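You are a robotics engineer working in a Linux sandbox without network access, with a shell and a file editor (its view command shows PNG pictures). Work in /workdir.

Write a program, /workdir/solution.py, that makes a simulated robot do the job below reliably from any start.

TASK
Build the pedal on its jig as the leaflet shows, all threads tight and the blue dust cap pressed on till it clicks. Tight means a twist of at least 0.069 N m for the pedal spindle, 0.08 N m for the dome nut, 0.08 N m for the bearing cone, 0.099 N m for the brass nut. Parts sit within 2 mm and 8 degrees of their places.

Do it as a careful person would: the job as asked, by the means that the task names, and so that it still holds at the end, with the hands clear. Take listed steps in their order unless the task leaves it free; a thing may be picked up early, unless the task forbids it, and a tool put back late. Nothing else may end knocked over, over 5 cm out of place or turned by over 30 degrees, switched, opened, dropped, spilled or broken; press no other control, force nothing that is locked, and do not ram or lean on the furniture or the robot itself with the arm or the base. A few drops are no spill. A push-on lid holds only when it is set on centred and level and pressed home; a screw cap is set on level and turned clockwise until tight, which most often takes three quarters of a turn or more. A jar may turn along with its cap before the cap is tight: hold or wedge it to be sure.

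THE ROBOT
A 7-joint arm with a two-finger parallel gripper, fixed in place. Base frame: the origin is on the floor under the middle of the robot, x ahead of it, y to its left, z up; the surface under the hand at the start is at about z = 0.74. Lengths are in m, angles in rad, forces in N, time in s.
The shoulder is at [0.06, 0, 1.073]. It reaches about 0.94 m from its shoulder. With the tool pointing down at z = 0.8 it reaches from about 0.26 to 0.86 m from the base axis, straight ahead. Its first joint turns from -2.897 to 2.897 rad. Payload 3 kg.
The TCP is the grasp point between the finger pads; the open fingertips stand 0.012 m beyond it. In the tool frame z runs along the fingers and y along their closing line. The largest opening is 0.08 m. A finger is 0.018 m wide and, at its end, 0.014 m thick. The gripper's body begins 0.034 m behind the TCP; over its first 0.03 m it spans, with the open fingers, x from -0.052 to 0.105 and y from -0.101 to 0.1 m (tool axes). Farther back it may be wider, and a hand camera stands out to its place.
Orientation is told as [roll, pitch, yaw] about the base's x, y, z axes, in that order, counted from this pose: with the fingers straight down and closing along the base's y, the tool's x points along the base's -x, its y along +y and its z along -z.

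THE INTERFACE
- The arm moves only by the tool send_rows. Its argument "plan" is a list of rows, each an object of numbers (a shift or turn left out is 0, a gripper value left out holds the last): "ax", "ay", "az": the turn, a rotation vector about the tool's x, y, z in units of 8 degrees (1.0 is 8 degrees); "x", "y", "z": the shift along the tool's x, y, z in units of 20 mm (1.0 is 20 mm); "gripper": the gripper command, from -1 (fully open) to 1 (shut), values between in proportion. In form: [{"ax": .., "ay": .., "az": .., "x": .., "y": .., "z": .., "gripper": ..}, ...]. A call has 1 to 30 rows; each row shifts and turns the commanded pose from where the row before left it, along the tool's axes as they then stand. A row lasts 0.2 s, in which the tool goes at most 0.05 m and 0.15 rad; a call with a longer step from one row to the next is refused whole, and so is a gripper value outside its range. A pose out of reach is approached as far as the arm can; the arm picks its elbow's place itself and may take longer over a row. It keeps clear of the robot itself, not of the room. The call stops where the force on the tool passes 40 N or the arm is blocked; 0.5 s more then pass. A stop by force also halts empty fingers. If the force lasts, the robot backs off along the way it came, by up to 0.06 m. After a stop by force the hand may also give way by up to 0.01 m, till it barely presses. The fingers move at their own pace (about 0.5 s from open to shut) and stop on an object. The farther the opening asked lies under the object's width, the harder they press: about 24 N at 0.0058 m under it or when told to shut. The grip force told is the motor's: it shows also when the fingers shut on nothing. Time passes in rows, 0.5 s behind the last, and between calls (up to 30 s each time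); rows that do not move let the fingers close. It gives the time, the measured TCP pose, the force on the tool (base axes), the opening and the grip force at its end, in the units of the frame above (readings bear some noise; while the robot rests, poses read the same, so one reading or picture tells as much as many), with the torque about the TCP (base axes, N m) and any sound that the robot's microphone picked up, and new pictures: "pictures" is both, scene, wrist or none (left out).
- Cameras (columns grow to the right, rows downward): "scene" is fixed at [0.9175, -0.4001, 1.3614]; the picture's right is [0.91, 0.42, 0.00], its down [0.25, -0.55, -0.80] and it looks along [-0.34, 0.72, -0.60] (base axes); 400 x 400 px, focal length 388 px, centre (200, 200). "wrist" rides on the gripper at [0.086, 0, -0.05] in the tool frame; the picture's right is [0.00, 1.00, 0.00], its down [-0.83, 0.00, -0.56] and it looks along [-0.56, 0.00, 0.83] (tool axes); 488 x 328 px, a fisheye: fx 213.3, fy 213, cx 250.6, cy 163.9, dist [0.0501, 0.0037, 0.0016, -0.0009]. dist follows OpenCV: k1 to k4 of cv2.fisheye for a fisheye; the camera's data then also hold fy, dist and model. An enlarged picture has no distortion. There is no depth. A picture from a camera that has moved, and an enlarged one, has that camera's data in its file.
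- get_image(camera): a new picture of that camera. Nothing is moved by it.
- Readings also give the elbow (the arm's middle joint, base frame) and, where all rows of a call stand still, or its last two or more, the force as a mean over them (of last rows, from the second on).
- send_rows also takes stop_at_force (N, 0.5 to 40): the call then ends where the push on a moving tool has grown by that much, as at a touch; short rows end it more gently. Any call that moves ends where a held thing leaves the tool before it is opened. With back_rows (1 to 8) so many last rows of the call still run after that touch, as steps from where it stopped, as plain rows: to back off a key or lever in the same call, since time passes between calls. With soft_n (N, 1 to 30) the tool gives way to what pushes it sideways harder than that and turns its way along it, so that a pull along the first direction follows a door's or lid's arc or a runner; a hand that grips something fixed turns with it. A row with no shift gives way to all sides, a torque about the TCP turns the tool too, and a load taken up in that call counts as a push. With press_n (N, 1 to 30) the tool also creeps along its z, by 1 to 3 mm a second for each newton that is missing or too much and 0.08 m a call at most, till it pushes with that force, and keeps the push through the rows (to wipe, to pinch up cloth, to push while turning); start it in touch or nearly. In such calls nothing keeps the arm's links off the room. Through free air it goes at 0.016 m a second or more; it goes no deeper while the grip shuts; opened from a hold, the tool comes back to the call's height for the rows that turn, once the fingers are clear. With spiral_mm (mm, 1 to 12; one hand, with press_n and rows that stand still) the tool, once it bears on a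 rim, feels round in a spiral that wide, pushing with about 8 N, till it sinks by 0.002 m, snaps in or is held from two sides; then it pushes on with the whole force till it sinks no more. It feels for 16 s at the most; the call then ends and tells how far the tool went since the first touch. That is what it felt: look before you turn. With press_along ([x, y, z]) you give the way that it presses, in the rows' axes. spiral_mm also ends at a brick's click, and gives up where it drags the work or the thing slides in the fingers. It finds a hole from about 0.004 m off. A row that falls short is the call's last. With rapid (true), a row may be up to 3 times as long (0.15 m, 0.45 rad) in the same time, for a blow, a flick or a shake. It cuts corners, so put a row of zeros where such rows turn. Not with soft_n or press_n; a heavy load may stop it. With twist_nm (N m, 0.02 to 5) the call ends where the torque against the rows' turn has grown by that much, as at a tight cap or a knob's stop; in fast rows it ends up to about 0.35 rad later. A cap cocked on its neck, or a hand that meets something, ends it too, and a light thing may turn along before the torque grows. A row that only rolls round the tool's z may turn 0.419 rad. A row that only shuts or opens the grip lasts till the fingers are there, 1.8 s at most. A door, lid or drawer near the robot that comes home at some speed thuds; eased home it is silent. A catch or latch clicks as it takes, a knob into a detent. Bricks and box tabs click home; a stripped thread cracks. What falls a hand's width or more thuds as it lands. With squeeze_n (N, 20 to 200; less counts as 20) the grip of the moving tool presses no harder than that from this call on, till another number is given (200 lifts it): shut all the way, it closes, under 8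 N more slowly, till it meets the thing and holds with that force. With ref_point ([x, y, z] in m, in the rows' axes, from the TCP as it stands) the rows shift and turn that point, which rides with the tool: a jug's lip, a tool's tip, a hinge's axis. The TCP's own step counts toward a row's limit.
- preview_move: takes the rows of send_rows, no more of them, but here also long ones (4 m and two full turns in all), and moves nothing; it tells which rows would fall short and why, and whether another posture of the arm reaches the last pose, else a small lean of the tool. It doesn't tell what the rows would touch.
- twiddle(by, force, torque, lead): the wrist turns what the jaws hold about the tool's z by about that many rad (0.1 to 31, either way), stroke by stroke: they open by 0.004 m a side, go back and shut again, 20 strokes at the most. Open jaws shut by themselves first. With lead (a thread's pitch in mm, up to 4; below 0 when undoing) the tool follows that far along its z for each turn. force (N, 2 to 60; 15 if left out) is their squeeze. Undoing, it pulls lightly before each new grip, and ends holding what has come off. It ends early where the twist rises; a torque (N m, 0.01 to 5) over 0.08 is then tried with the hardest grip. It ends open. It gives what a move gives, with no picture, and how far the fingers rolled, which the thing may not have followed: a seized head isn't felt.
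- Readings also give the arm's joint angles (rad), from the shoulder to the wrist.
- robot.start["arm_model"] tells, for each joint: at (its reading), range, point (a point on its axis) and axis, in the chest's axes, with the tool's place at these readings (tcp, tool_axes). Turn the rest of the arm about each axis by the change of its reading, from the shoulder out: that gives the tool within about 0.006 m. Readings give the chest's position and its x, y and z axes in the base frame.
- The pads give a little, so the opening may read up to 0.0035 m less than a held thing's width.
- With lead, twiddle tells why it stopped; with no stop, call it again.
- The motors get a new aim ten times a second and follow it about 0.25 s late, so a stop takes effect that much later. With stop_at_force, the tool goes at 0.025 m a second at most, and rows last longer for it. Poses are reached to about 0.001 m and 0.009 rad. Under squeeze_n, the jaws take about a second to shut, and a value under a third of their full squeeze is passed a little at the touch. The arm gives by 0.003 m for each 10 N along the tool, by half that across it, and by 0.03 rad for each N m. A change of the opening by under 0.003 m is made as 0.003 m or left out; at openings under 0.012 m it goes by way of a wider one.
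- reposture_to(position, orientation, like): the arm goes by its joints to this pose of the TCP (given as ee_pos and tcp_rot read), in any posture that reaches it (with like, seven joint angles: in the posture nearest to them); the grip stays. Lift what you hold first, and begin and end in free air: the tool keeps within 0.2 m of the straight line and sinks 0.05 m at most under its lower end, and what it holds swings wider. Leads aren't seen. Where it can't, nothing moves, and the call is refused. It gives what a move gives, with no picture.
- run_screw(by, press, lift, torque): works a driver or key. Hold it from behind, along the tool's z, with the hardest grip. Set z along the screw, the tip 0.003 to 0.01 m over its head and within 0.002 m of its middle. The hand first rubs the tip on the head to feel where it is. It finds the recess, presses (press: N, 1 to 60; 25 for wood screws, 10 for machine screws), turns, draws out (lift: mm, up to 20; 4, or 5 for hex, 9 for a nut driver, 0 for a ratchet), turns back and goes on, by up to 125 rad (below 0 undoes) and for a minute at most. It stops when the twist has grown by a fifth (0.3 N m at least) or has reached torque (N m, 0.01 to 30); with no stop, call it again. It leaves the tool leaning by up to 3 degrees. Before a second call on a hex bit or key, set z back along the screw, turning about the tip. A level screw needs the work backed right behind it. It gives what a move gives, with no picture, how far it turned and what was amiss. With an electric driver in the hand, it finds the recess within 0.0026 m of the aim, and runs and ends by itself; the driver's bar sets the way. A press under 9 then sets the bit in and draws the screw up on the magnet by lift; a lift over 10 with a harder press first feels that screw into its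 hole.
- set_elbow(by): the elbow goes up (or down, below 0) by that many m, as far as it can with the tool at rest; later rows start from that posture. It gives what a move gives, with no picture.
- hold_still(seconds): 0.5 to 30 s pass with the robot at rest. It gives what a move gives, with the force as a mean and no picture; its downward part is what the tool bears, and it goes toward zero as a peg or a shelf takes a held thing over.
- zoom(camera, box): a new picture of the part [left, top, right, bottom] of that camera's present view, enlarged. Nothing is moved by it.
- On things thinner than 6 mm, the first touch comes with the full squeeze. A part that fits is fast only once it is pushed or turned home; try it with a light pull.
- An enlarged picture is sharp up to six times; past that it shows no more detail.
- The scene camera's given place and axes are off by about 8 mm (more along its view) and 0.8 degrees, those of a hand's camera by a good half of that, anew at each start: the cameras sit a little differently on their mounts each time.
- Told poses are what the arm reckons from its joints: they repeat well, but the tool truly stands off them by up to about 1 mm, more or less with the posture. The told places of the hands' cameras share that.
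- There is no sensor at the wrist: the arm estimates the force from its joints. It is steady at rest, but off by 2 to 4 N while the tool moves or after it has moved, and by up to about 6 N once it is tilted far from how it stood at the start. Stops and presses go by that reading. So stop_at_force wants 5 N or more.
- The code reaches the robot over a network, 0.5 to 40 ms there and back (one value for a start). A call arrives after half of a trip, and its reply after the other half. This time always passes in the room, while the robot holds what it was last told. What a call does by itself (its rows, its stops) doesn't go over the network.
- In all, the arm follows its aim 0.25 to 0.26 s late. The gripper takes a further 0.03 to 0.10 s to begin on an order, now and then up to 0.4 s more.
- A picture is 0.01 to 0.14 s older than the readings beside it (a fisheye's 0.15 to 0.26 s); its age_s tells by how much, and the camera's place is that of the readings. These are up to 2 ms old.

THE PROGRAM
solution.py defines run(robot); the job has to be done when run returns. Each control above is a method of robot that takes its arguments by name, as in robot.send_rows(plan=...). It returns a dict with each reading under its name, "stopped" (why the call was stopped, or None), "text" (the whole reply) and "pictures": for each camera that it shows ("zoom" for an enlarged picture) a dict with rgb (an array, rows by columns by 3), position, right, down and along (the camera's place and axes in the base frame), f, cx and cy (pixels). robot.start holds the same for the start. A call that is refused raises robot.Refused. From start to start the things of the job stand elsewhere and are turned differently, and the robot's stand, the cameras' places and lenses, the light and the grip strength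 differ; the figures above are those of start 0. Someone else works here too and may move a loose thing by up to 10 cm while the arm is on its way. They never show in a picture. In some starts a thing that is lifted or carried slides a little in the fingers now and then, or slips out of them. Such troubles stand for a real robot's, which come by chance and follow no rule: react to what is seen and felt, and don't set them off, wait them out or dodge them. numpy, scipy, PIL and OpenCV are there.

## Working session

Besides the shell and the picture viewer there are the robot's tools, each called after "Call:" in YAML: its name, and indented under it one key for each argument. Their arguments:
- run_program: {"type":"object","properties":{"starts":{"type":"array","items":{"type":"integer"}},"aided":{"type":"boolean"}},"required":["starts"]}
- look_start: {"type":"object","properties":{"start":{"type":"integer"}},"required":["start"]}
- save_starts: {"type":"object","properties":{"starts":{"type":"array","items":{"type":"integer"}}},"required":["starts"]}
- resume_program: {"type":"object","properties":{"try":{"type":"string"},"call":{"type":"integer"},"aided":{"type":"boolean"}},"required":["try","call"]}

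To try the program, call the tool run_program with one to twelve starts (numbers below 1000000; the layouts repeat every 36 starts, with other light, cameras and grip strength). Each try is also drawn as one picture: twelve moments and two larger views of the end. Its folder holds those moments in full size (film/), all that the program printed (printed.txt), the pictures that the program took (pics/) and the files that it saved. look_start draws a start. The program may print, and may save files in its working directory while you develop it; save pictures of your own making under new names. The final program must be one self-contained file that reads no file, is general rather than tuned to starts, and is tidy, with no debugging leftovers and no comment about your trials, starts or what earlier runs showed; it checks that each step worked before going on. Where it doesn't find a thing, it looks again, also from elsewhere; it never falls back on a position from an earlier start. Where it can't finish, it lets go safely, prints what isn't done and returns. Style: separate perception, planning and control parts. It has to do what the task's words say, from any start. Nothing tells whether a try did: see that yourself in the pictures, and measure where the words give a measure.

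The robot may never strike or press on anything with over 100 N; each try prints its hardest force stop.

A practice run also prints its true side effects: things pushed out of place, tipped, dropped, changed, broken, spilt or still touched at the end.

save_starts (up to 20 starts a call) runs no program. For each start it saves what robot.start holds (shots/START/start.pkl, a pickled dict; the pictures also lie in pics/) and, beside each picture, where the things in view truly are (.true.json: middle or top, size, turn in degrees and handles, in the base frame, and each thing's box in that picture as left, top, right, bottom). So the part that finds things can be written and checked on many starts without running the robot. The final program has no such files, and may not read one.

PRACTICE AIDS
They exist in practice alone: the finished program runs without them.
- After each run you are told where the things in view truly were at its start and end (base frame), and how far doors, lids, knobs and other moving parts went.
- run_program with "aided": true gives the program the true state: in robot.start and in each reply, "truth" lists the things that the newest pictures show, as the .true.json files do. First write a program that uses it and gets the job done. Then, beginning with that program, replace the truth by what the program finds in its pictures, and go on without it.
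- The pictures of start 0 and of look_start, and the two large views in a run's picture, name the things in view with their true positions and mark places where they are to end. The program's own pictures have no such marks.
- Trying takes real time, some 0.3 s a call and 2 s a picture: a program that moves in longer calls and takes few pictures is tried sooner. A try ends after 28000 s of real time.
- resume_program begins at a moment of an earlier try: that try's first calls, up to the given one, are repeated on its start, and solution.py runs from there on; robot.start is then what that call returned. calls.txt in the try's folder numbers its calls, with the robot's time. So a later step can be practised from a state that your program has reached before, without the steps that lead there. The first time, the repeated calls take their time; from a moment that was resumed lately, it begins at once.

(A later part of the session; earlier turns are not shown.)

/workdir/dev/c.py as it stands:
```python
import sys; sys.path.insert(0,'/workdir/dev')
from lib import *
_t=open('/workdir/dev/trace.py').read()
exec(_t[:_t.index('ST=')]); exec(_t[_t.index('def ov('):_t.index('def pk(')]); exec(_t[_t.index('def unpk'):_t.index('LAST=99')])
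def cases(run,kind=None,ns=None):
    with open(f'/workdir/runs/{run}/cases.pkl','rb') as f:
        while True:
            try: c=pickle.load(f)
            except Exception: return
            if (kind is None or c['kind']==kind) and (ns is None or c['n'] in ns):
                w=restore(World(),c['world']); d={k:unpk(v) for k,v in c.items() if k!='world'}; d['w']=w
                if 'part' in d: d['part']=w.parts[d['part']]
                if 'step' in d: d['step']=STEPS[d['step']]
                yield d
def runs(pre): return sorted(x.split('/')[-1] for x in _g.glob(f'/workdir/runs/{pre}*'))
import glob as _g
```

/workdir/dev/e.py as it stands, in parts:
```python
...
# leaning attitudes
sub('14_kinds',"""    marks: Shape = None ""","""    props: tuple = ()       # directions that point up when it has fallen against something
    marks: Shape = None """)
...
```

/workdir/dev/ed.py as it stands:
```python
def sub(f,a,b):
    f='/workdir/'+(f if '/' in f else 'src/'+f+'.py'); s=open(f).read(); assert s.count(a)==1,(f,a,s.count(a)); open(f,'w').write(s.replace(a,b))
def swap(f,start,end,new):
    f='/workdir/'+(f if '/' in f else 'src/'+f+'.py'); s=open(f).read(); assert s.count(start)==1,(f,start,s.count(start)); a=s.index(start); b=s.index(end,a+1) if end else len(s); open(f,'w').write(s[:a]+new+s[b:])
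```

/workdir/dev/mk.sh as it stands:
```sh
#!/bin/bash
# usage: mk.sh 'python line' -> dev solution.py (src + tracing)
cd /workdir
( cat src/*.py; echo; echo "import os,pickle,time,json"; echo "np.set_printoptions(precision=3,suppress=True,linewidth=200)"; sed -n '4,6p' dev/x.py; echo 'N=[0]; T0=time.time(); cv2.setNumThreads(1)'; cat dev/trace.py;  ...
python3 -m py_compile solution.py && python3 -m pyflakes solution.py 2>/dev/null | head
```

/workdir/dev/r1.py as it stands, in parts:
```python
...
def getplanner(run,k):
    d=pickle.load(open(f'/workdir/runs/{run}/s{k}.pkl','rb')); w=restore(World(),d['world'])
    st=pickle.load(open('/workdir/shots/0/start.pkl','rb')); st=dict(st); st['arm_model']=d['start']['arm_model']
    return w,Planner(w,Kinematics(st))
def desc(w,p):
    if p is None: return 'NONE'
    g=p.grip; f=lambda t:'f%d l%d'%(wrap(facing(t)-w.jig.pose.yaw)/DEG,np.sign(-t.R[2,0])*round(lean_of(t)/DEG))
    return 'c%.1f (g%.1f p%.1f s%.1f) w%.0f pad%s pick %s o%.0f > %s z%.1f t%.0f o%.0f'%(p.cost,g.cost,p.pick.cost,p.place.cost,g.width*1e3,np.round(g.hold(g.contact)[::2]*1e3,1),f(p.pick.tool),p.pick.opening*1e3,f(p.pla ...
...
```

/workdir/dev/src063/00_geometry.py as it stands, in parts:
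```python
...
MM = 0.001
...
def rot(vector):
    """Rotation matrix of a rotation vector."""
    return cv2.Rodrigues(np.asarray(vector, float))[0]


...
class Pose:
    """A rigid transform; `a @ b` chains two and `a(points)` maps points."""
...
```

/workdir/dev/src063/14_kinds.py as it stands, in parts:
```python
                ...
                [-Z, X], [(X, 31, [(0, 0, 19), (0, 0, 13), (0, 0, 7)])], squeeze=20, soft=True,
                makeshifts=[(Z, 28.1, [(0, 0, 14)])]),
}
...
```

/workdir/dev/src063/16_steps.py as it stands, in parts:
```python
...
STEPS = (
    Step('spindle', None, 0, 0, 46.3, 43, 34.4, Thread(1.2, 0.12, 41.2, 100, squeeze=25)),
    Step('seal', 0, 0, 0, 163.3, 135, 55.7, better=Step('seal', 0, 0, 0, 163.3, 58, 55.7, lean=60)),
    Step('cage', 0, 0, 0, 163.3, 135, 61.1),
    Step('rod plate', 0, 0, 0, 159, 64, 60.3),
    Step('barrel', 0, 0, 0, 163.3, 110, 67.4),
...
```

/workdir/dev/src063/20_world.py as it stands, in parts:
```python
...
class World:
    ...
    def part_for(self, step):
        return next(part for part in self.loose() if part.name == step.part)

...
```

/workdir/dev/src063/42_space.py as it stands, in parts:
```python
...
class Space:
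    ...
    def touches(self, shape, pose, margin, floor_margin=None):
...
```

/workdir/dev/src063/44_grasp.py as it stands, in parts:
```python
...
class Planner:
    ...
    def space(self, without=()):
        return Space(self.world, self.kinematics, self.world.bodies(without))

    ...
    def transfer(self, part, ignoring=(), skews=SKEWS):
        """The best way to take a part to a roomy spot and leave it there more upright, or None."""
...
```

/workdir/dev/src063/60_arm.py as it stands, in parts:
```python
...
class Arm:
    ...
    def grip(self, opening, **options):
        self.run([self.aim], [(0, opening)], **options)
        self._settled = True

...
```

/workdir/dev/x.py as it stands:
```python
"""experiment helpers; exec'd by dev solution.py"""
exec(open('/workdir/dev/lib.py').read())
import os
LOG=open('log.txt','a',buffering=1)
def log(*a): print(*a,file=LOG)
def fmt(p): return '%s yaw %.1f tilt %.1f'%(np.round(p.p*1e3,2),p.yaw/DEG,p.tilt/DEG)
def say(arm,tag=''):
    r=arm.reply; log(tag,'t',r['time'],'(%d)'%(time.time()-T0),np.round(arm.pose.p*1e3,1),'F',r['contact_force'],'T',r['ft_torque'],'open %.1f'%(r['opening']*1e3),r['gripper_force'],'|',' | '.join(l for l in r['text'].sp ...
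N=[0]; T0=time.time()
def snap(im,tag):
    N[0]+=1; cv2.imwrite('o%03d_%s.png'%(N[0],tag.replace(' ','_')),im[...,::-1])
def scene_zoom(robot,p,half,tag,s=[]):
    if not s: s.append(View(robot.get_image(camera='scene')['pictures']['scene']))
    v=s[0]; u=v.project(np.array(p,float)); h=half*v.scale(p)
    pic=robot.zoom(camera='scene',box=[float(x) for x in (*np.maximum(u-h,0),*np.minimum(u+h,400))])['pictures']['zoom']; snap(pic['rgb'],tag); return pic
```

View /tmp/m2.png

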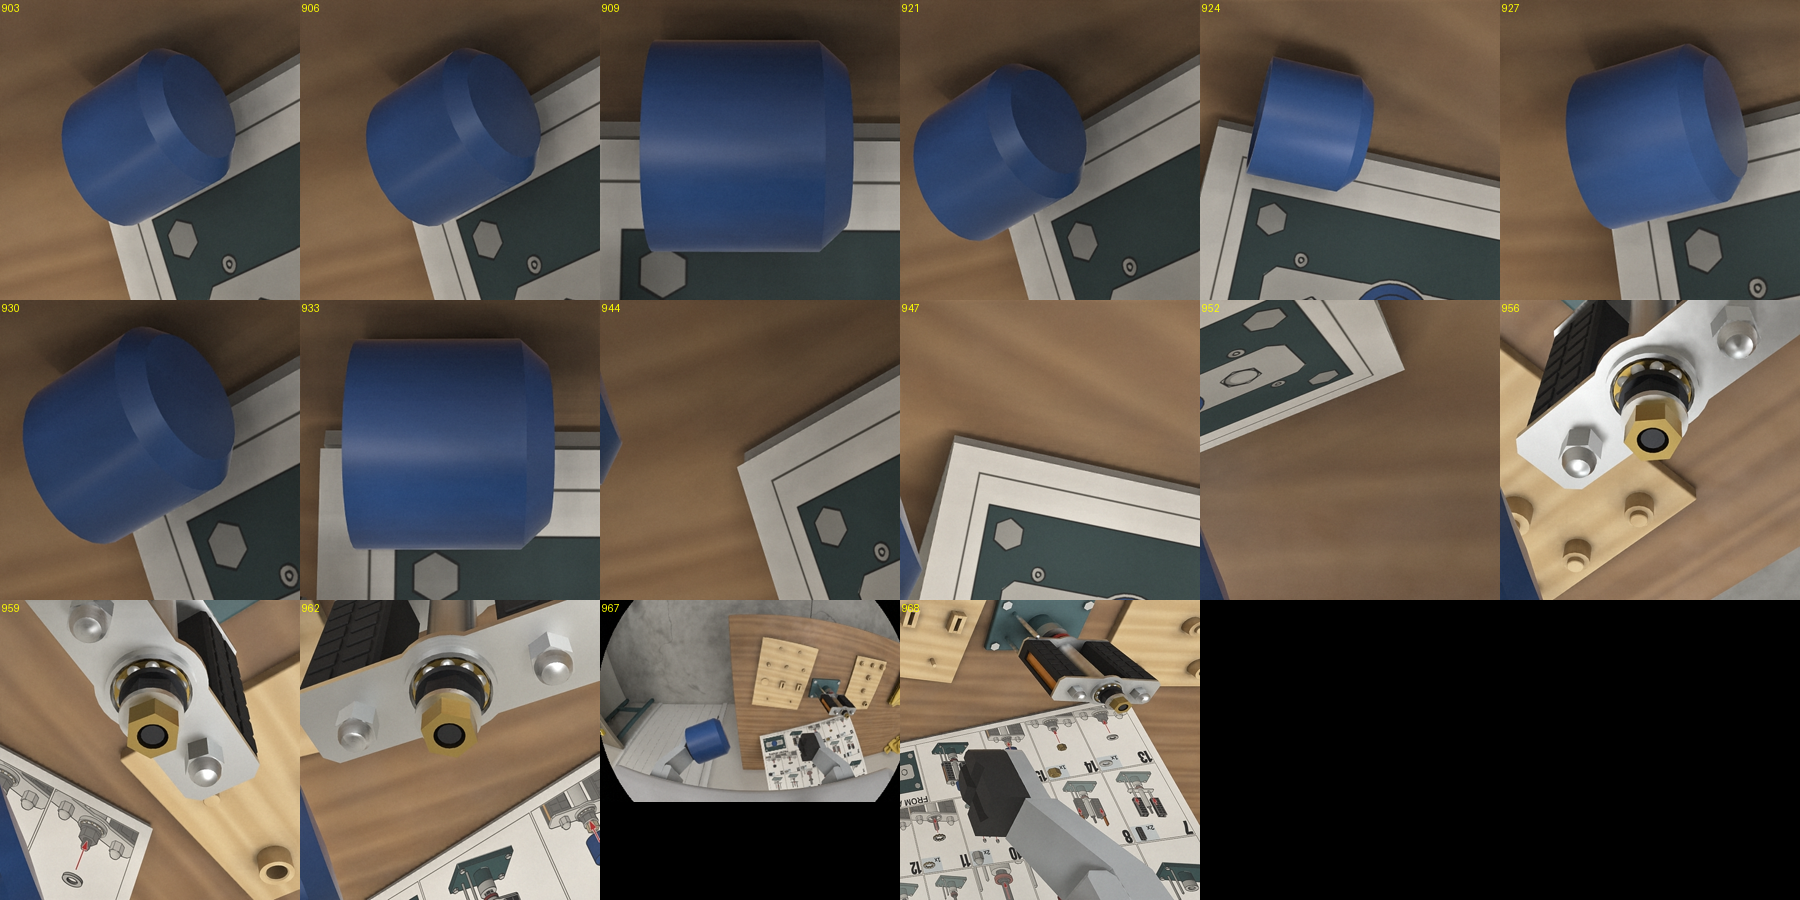

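```bash
cd /workdir && python3 - <<'E'
exec(open('/workdir/dev/ed.py').read())
sub('14_kinds',"makeshifts=[(Z, 28.1, [(0, 0, 14)])]),","makeshifts=[(Z, 28.1, [(13, 0, 14)])]),     # on its rim, or a finger would go into its mouth")
E
cd dev && cat > z2.py <<'E'
from r1 import *
from multiprocessing import Pool
def job(a):
    run,x=a
    w,pl=getplanner(run,len(STEPS)-1); part=w.part_for(STEPS[-1]); L=w.leaflet.pose
    sp=pl.space([part])
    for y in np.arange(0,-30,-.5):
        P=L@Pose(np.array([x,y,15.6])*MM,rot(math.pi/2*Y))
        if not sp.touches(part.shape,P,0,-1): break
    part.pose=P
    t=time.time(); p=pl.transfer(part); s='%s x%d y%.1f: %s'%(run,x,y,desc(w,p))
    if p: s+=' axis in tool %s'%np.round(p.grip.hold([0,0,.014])*1e3,1)
    return s+' %.0fs'%(time.time()-t)
if __name__=='__main__':
    with Pool(2) as P:
        for r in P.imap(job,[(r,x) for r in('052_start329','052_start340') for x in(180,100,0,-150)]): print(r,flush=True)
E
timeout 500 python3 z2.py
```

```text
052_start329 x180 y-9.0: NONE 23s
052_start329 x100 y-8.5: NONE 26s
052_start329 x0 y-8.5: NONE 3s
052_start329 x-150 y-8.5: c38.9 (g9.9 p11.9 s17.0) w28 pad[4.5 8.5] pick f-121 l-30 o63 > f114 l0 z15.8 t90 o38 axis in tool [13.7  0.  17.7] 53s
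052_start340 x180 y-8.5: NONE 3s
052_start340 x100 y-8.5: NONE 30s
052_start340 x0 y-8.5: c27.1 (g9.3 p0.8 s17.0) w28 pad[0. 8.] pick f92 l15 o38 > f90 l0 z15.8 t90 o38 axis in tool [-3.4  0.  20.6] 3s
052_start340 x-150 y-8.5: c26.1 (g9.0 p0.1 s17.0) w28 pad[0. 4.] pick f92 l0 o38 > f90 l0 z15.8 t90 o38 axis in tool [-12.6  -0.    7.4] 3s
```

```bash
cd /workdir/dev && sed 's/^def job(a):/KINDS["cap"].makeshifts=[(Z,28.1,[(0,0,14)])]\ndef job(a):/; s/for x in(180,100,0,-150)/for x in(180,100,0)/; s/    return s+/    s+=" floor %.0f reach %.2f"%((w.floor(P(part.shape.hull)).max()-w.level)*1e3,np.hypot(*P.p[:2]))+jf(w,P)\n    return s+/' z2.py > z3.py && timeout 500 python3 z3.py; cd /workdir; bash dev/mk.sh 'LAST=0
@wrapf(Builder,"prepare")
def _(old,s):
    w=s.world; cap=next(p for p in w.parts if p.name=="cap"); allg=G["grips"]; K=cap.kind
    def only(f): G["grips"]=lambda kind:[g for g in allg(kind) if kind is not K or f(g)]
    s.scout.account()
    try:
        for n in range(6):
            views=s.find(cap)
            if abs(cap.uprightness(cap.pose))>.5:
                real=Planner.landing
                def landing(grip,kind):
                    leans,axes=stances(55,0); ups=axes[:,2]; rest=-(ups@grip.hold(kind.shape.hull).T).min(1)
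                    low=np.minimum((ups@HAND.hull.T).min(1)-3*MM,(ups@FINGERS[1].hull.T).min(1)-1.2*MM); dr=np.maximum(-low-rest,0)
                    return min([(40*abs((ups[i]@grip.hold.R)[2]),axes[i],rest[i]+dr[i]) for i in np.flatnonzero(dr<3*MM)]+[(math.inf,None,0)],key=rating)
                Planner.landing=staticmethod(landing); only(lambda g:g.width>.03 and g.cost<1.5)
                try: plan=s.planner.transfer(cap)
                finally: Planner.landing=staticmethod(real)
            else:
                pad=[(0,4),(0,8),(4.5,8.5),(-5,9.3)][ST.setdefault("k",0)%4]; ST["k"]+=1
                if ST["k"]>4: break
                only(lambda g:g.width<.03 and np.allclose(g.hold(g.contact)[::2]*1e3,pad,atol=.1)); plan=s.planner.transfer(cap)
            if plan: s.take(cap,plan,views); s.set_down(plan.place)
    finally: G["grips"]=allg
    s.clear_away(cap)
'
```

```text
052_start329 x180 y-9.0: NONE floor 0 reach 1.03(241.3 192.1 16.5 y18.7 t89.9) 26s
052_start329 x100 y-8.5: NONE floor 0 reach 0.99(161.5 186.3 16.4 y18.7 t89.9) 25s
052_start329 x0 y-8.5: NONE floor 0 reach 0.96(61.8 178.4 16.3 y18.7 t89.9) 3s
052_start340 x180 y-8.5: NONE floor 0 reach 0.98(182.4 191.6 16.1 y132.4 t90.0) 2s
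052_start340 x100 y-8.5: NONE floor 0 reach 0.94(102.5 187.8 16.1 y132.4 t90.0) 19s
052_start340 x0 y-8.5: NONE floor 0 reach 0.89(2.6 183.1 16.1 y132.4 t90.0) 53s
```

Call:
run_program:
  starts: [746,748,749]
  aided: false

```text
start 746: the program ran to its end; ended at 291 s after 209 calls; force stops 0; side effects: none; picture: runs/064_start746/film.png
truly, at the start (base frame, m): red seal ring middle [0.391, 0.536, 0.766], turned -49.0 degrees; rod plate middle [0.391, 0.637, 0.784], turned -51.0 degrees; pedal barrel middle [0.589, 0.577, 0.785], turned -49.0 degrees; rubber block middle [0.597, 0.34, 0.775], turned -151.0 degrees; amber reflector middle [0.73, 0.339, 0.779], turned -48.0 degrees; rubber block middle [0.703, 0.109, 0.775], turned -142.0 degrees; amber reflector middle [0.769, 0.296, 0.779], turned -48.0 degrees; cup plate middle [0.47, 0.526, 0.767], turned -49.0 degrees; cone washer middle [0.724, 0.256, 0.763], turned -48.0 degrees; pedal spindle middle [0.533, 0.641, 0.816], turned -49.0 degrees; dome nut middle [0.813, 0.148, 0.746], turned -147.0 degrees; dome nut middle [0.627, 0.281, 0.756], turned 73.0 degrees; bearing cone middle [0.685, 0.299, 0.766], turned -48.0 degrees; brass nut middle [0.763, 0.213, 0.763], turned -48.0 degrees; blue dust cap middle [0.56, 0.391, 0.754], turned -98.0 degrees
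truly, at the end (base frame, m): ball cage middle [0.431, 0.491, 0.764], turned -49.0 degrees; ball cage middle [0.47, 0.446, 0.764], turned -49.0 degrees; rod plate middle [0.391, 0.637, 0.784], turned -51.0 degrees; pedal barrel middle [0.589, 0.577, 0.785], turned -49.0 degrees; rubber block middle [0.597, 0.34, 0.775], turned -151.0 degrees; amber reflector middle [0.73, 0.339, 0.779], turned -48.0 degrees; rubber block middle [0.703, 0.109, 0.775], turned -142.0 degrees; amber reflector middle [0.769, 0.296, 0.779], turned -48.0 degrees; cup plate middle [0.47, 0.526, 0.767], turned -49.0 degrees; cone washer middle [0.724, 0.256, 0.763], turned -48.0 degrees; pedal spindle middle [0.533, 0.641, 0.816], turned -49.0 degrees; dome nut middle [0.813, 0.148, 0.746], turned -147.0 degrees; dome nut middle [0.627, 0.281, 0.756], turned 73.0 degrees; bearing cone middle [0.685, 0.299, 0.766], turned -48.0 degrees; brass nut middle [0.763, 0.213, 0.763], turned -48.0 degrees; blue dust cap middle [0.461, 0.35, 0.754], turned 91.0 degrees

start 748: the program ran to its end; ended at 319 s after 226 calls; force stops 0; side effects: none; picture: runs/064_start748/film.png
truly, at the start (base frame, m): red seal ring middle [0.344, 0.408, 0.766], turned -27.0 degrees; ball cage middle [0.397, 0.381, 0.764], turned -27.0 degrees; ball cage middle [0.451, 0.354, 0.764], turned -27.0 degrees; rod plate middle [0.276, 0.366, 0.783], turned -46.0 degrees; pedal barrel middle [0.513, 0.519, 0.785], turned -27.0 degrees; rubber block middle [0.669, -0.037, 0.775], turned -80.0 degrees; amber reflector middle [0.734, 0.216, 0.779], turned -44.0 degrees; rubber block middle [0.505, 0.229, 0.775], turned -47.0 degrees; amber reflector middle [0.776, 0.176, 0.779], turned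 -44.0 degrees; cup plate middle [0.421, 0.427, 0.767], turned -27.0 degrees; pedal spindle middle [0.437, 0.558, 0.816], turned -27.0 degrees; bearing cone middle [0.692, 0.173, 0.766], turned -44.0 degrees; blue dust cap middle [0.581, 0.246, 0.754], turned 56.0 degrees
truly, at the end (base frame, m): red seal ring middle [0.344, 0.408, 0.766], turned -27.0 degrees; rod plate middle [0.276, 0.366, 0.783], turned -46.0 degrees; pedal barrel middle [0.513, 0.519, 0.785], turned -27.0 degrees; rubber block middle [0.669, -0.037, 0.775], turned -80.0 degrees; amber reflector middle [0.734, 0.216, 0.779], turned -44.0 degrees; rubber block middle [0.505, 0.229, 0.775], turned -47.0 degrees; amber reflector middle [0.776, 0.176, 0.779], turned -44.0 degrees; cup plate middle [0.421, 0.427, 0.767], turned -27.0 degrees; cone washer middle [0.734, 0.133, 0.763], turned -44.0 degrees; pedal spindle middle [0.437, 0.558, 0.816], turned -27.0 degrees; dome nut middle [0.677, 0.02, 0.746], turned 14.0 degrees; bearing cone middle [0.692, 0.173, 0.766], turned -44.0 degrees; brass nut middle [0.776, 0.093, 0.763], turned -44.0 degrees; blue dust cap middle [0.562, 0.109, 0.754], turned 84.0 degrees; rubber parts board middle [0.762, 0.162, 0.753], turned -44.0 degrees; steel parts board middle [0.44, 0.465, 0.754], turned -27.0 degrees

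start 749: the program ran to its end; ended at 303 s after 209 calls; force stops 0; side effects: none; picture: runs/064_start749/film.png
truly, at the start (base frame, m): red seal ring middle [0.384, 0.434, 0.766], turned -45.0 degrees; ball cage middle [0.426, 0.391, 0.764], turned -45.0 degrees; ball cage middle [0.468, 0.349, 0.764], turned -45.0 degrees; rod plate middle [0.598, 0.27, 0.783], turned 10.0 degrees; pedal barrel middle [0.579, 0.487, 0.785], turned -45.0 degrees; rubber block middle [0.486, 0.248, 0.775], turned 16.0 degrees; amber reflector middle [0.743, 0.162, 0.779], turned -38.0 degrees; rubber block middle [0.892, 0.117, 0.785], turned 54.0 degrees; amber reflector middle [0.789, 0.126, 0.779], turned -38.0 degrees; cup plate middle [0.463, 0.428, 0.767], turned -45.0 degrees; cone washer middle [0.751, 0.078, 0.763], turned -38.0 degrees; pedal spindle middle [0.519, 0.547, 0.816], turned -45.0 degrees; dome nut middle [0.812, 0.225, 0.756], turned -10.0 degrees; bearing cone middle [0.706, 0.114, 0.766], turned -38.0 degrees; brass nut middle [0.797, 0.043, 0.763], turned -38.0 degrees; blue dust cap middle [0.641, 0.199, 0.754], turned -103.0 degrees
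truly, at the end (base frame, m): red seal ring middle [0.384, 0.434, 0.766], turned -45.0 degrees; ball cage middle [0.426, 0.391, 0.764], turned -45.0 degrees; ball cage middle [0.468, 0.349, 0.764], turned -45.0 degrees; rod plate middle [0.598, 0.27, 0.783], turned 10.0 degrees; pedal barrel middle [0.579, 0.487, 0.785], turned -45.0 degrees; rubber block middle [0.486, 0.248, 0.775], turned 16.0 degrees; amber reflector middle [0.743, 0.162, 0.779], turned -38.0 degrees; rubber block middle [0.892, 0.117, 0.785], turned 54.0 degrees; amber reflector middle [0.789, 0.126, 0.779], turned -38.0 degrees; cone washer middle [0.751, 0.078, 0.763], turned -38.0 degrees; pedal spindle middle [0.519, 0.547, 0.816], turned -45.0 degrees; dome nut middle [0.812, 0.225, 0.756], turned -10.0 degrees; bearing cone middle [0.706, 0.114, 0.766], turned -38.0 degrees; brass nut middle [0.797, 0.043, 0.763], turned -38.0 degrees; blue dust cap middle [0.626, 0.158, 0.754], turned -107.0 degrees; rubber parts board middle [0.776, 0.11, 0.753], turned -38.0 degrees
```

```bash
cd /workdir && cat src/*.py > solution.py; for d in runs/064_*; do echo == $d; grep "plan\|took\|TROUB\|hold #\|Error\|thud\|END" $d/log.txt | cut -c1-120; grep "look #" $d/log.txt | tail -1; done
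```

```text
== runs/064_start746
  56  57  plan transfer cap c6.5 w31 pad[-4  9] pick f59 l30 o41 > f-154 l-55 z16 o41 1.9s
  70  66  took o30.4/31.0 F20 off [-0.2  0.  -0.4]
  79  70  hold #4 s0.95 d [-0.09 -0.02  0.19] [ 0. -0. -0.] o30.4
  95  80  plan transfer cap c26.0 w28 pad[0 4] pick f116 l0 o38 > f115 l0 z16 o38 3.1s
 111  91  took o27.7/28.1 F20 off [-0.5  0.  -0.6]
 113  94  hold #7 s0.94 d [ 0.12 -0.02  0.39] [0.4 0.1 1. ] o27.7
 139 112  plan transfer cap c26.3 w28 pad[0 8] pick f115 l0 o38 > f145 l0 z16 o38 3.1s
 157 121  took o27.7/28.1 F20 off [-0.2  0.   0.3]
 160 124  hold #12 s0.90 d [-0.07 -0.06  0.19] [ 0.1 -0.3  0.2] o27.7
 170 132  plan transfer cap c26.9 w28 pad[5 8] pick f146 l0 o38 > f145 l0 z16 o38 3.2s
 185 141  took o27.4/28.1 F20 off [0.2 0.  0.1]
 186 144  hold #15 s0.79 d [1.13 0.   1.14] [0.2 0.2 0.5] o27.4
 189 148  hold #16 s0.90 d [ 0.25 -0.02  0.06] [0.  0.2 0.1] o27.4
 203 158  plan transfer cap c28.0 w28 pad[-5  9] pick f145 l0 o38 > f145 l0 z16 o38 4.5s
 221 167  took o28.1/28.1 F20 off [-0.2  0.   1. ]
 222 170  hold #19 s0.90 d [-3.17 -0.11 -0.31] [ 0.1 -3.9 -0.3] o28.1
 225 174  hold #20 s0.92 d [ 0.01 -0.05 -0.01] [ 0.1  0.  -0. ] o28.1
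 239 185  plan transfer cap c6.5 w31 pad[0 8] pick f55 l30 o41 > f-154 l-55 z2 o41 16.4s
 267 194  took o30.0/31.0 F20 off [0.  0.  0.9]
 276 198  hold #24 s0.99 d [-0.1  -0.03 -0.11] [ 0.2 -0.1  0.3] o30.0
 291 209 END real 247 cpu 60 rss 294
 291 209  look #25 cap s0.91 flat (-81.0 -180.7 0.0 y-64.2 t0.1) moved 0.6 0.2s
== runs/064_start748
  60  64  plan transfer cap c7.1 w31 pad[-5  8] pick f0 l-60 o41 > f174 l30 z16 o37 1.0s
  77  75  took o29.9/31.0 F20 off [ 0.9  0.  -0.2]
  88  79  hold #4 s0.95 d [-0.12 -0.    0.3 ] [-0.  -0.2 -0. ] o29.9
 100  89  plan transfer cap c26.1 w28 pad[0 4] pick f84 l0 o38 > f144 l0 z16 o38 2.7s
 117 100  took o27.9/28.1 F20 off [0.5 0.  0.2]
 122 103  hold #7 s0.92 d [0.49 0.02 0.63] [-0.   0.  -0.3] o27.9
 139 116  plan transfer cap c26.3 w28 pad[0 8] pick f144 l0 o38 > f144 l0 z16 o38 2.7s
 157 127  took o28.2/28.1 F21 off [-0.2  0.  -0.2]
 159 130  hold #11 s0.92 d [0.11 0.05 0.51] [ 0.1 -0.1  0.8] o28.2
 173 141  plan transfer cap c26.9 w28 pad[5 8] pick f143 l0 o38 > f144 l0 z16 o38 2.8s
 191 152  took o27.5/28.1 F20 off [ 0.1  0.  -0.5]
 193 155  hold #14 s0.93 d [-0.02  0.03  0.33] [-0.  -0.2 -0.2] o27.5
 204 165  plan transfer cap c28.0 w28 pad[-5  9] pick f143 l0 o38 > f144 l0 z16 o38 4.3s
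 224 177  took o27.9/28.1 F20 off [-0.8  0.  -0.5]
 226 180  hold #17 s0.93 d [0.36 0.08 0.42] [-0.4  0.1  0.2] o27.9
 259 198  plan transfer cap c7.6 w31 pad[0 4] pick f-125 l15 o41 > f-1 l-55 z6 o41 16.3s
 294 212  took o29.9/31.0 F21 off [0.1 0.  0.5]
 306 216  hold #23 s0.92 d [ 0.13 -0.02  0.31] [0.1 0.  0.3] o29.9
 318 226 END real 264 cpu 60 rss 289
 318 226  look #24 cap s0.91 flat (110.5 -180.4 0.0 y87.9 t0.1) moved 4.7 0.3s
== runs/064_start749
  57  57  plan transfer cap c7.5 w31 pad[0 8] pick f104 l30 o41 > f-59 l-55 z16 o41 1.4s
  77  68  took o29.8/31.0 F17 off [0.3 0.  0.2]
  87  72  hold #4 s0.95 d [-0.12 -0.03  0.01] [-0.3  0.   0.2] o29.8
 103  81  plan transfer cap c26.1 w28 pad[0 4] pick f30 l0 o38 > f122 l0 z16 o38 1.8s
 120  93  took o28.0/28.1 F16 off [0.1 0.  0.7]
 126  96  hold #7 s0.93 d [0.37 0.08 0.67] [ 0.4 -0.1 -1.5] o28.0
 143 109  plan transfer cap c26.3 w28 pad[0 8] pick f122 l0 o38 > f122 l0 z16 o38 1.8s
 157 118  took o28.0/28.1 F16 off [-0.4  0.  -0.5]
 158 121  hold #11 s0.88 d [0.04 0.08 0.42] [ 0.1 -0.2 -0.3] o28.0
 170 129  plan transfer cap c26.9 w28 pad[5 8] pick f122 l0 o38 > f122 l0 z16 o38 2.2s
 189 141  took o27.6/28.1 F16 off [-0.2  0.   0.5]
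 191 144  hold #14 s0.94 d [-0.08  0.01  0.06] [-0.1 -0.1 -0.2] o27.6
 203 152  plan transfer cap c28.0 w28 pad[-5  9] pick f122 l0 o38 > f122 l0 z16 o38 2.3s
 222 164  took o28.0/28.1 F16 off [-0.2  0.   0.4]
 223 167  hold #17 s0.87 d [0.63 0.08 0.78] [-0.1  0.1  0.2] o28.0
 239 180  plan transfer cap c6.9 w31 pad[0 4] pick f32 l-35 o41 > f122 l30 z7 o41 16.3s
 277 193  took o30.4/31.0 F16 off [ 0.  0. -0.]
 284 196  hold #21 s0.84 d [-0.1  -0.02  0.3 ] [-0.1  0.7  0.1] o30.4
 303 209 END real 247 cpu 54 rss 292
 303 209  look #23 cap s0.96 flat (71.4 -150.3 0.0 y45.1 t0.0) moved 9.0 0.5s
```

```bash
cd /workdir && python3 -m py_compile solution.py && awk 'length>120' solution.py | wc -l && cat src/*.py | cmp - solution.py && echo same && wc -l solution.py && diff dev/solution_063.py solution.py
```

```text
0
same
3245 solution.py
541c541
<                 makeshifts=[(Z, 28.1, [(0, 0, 14)])]),
---
>                 makeshifts=[(Z, 28.1, [(13, 0, 14)])]),     # on its rim, or a finger would go into its mouth
```

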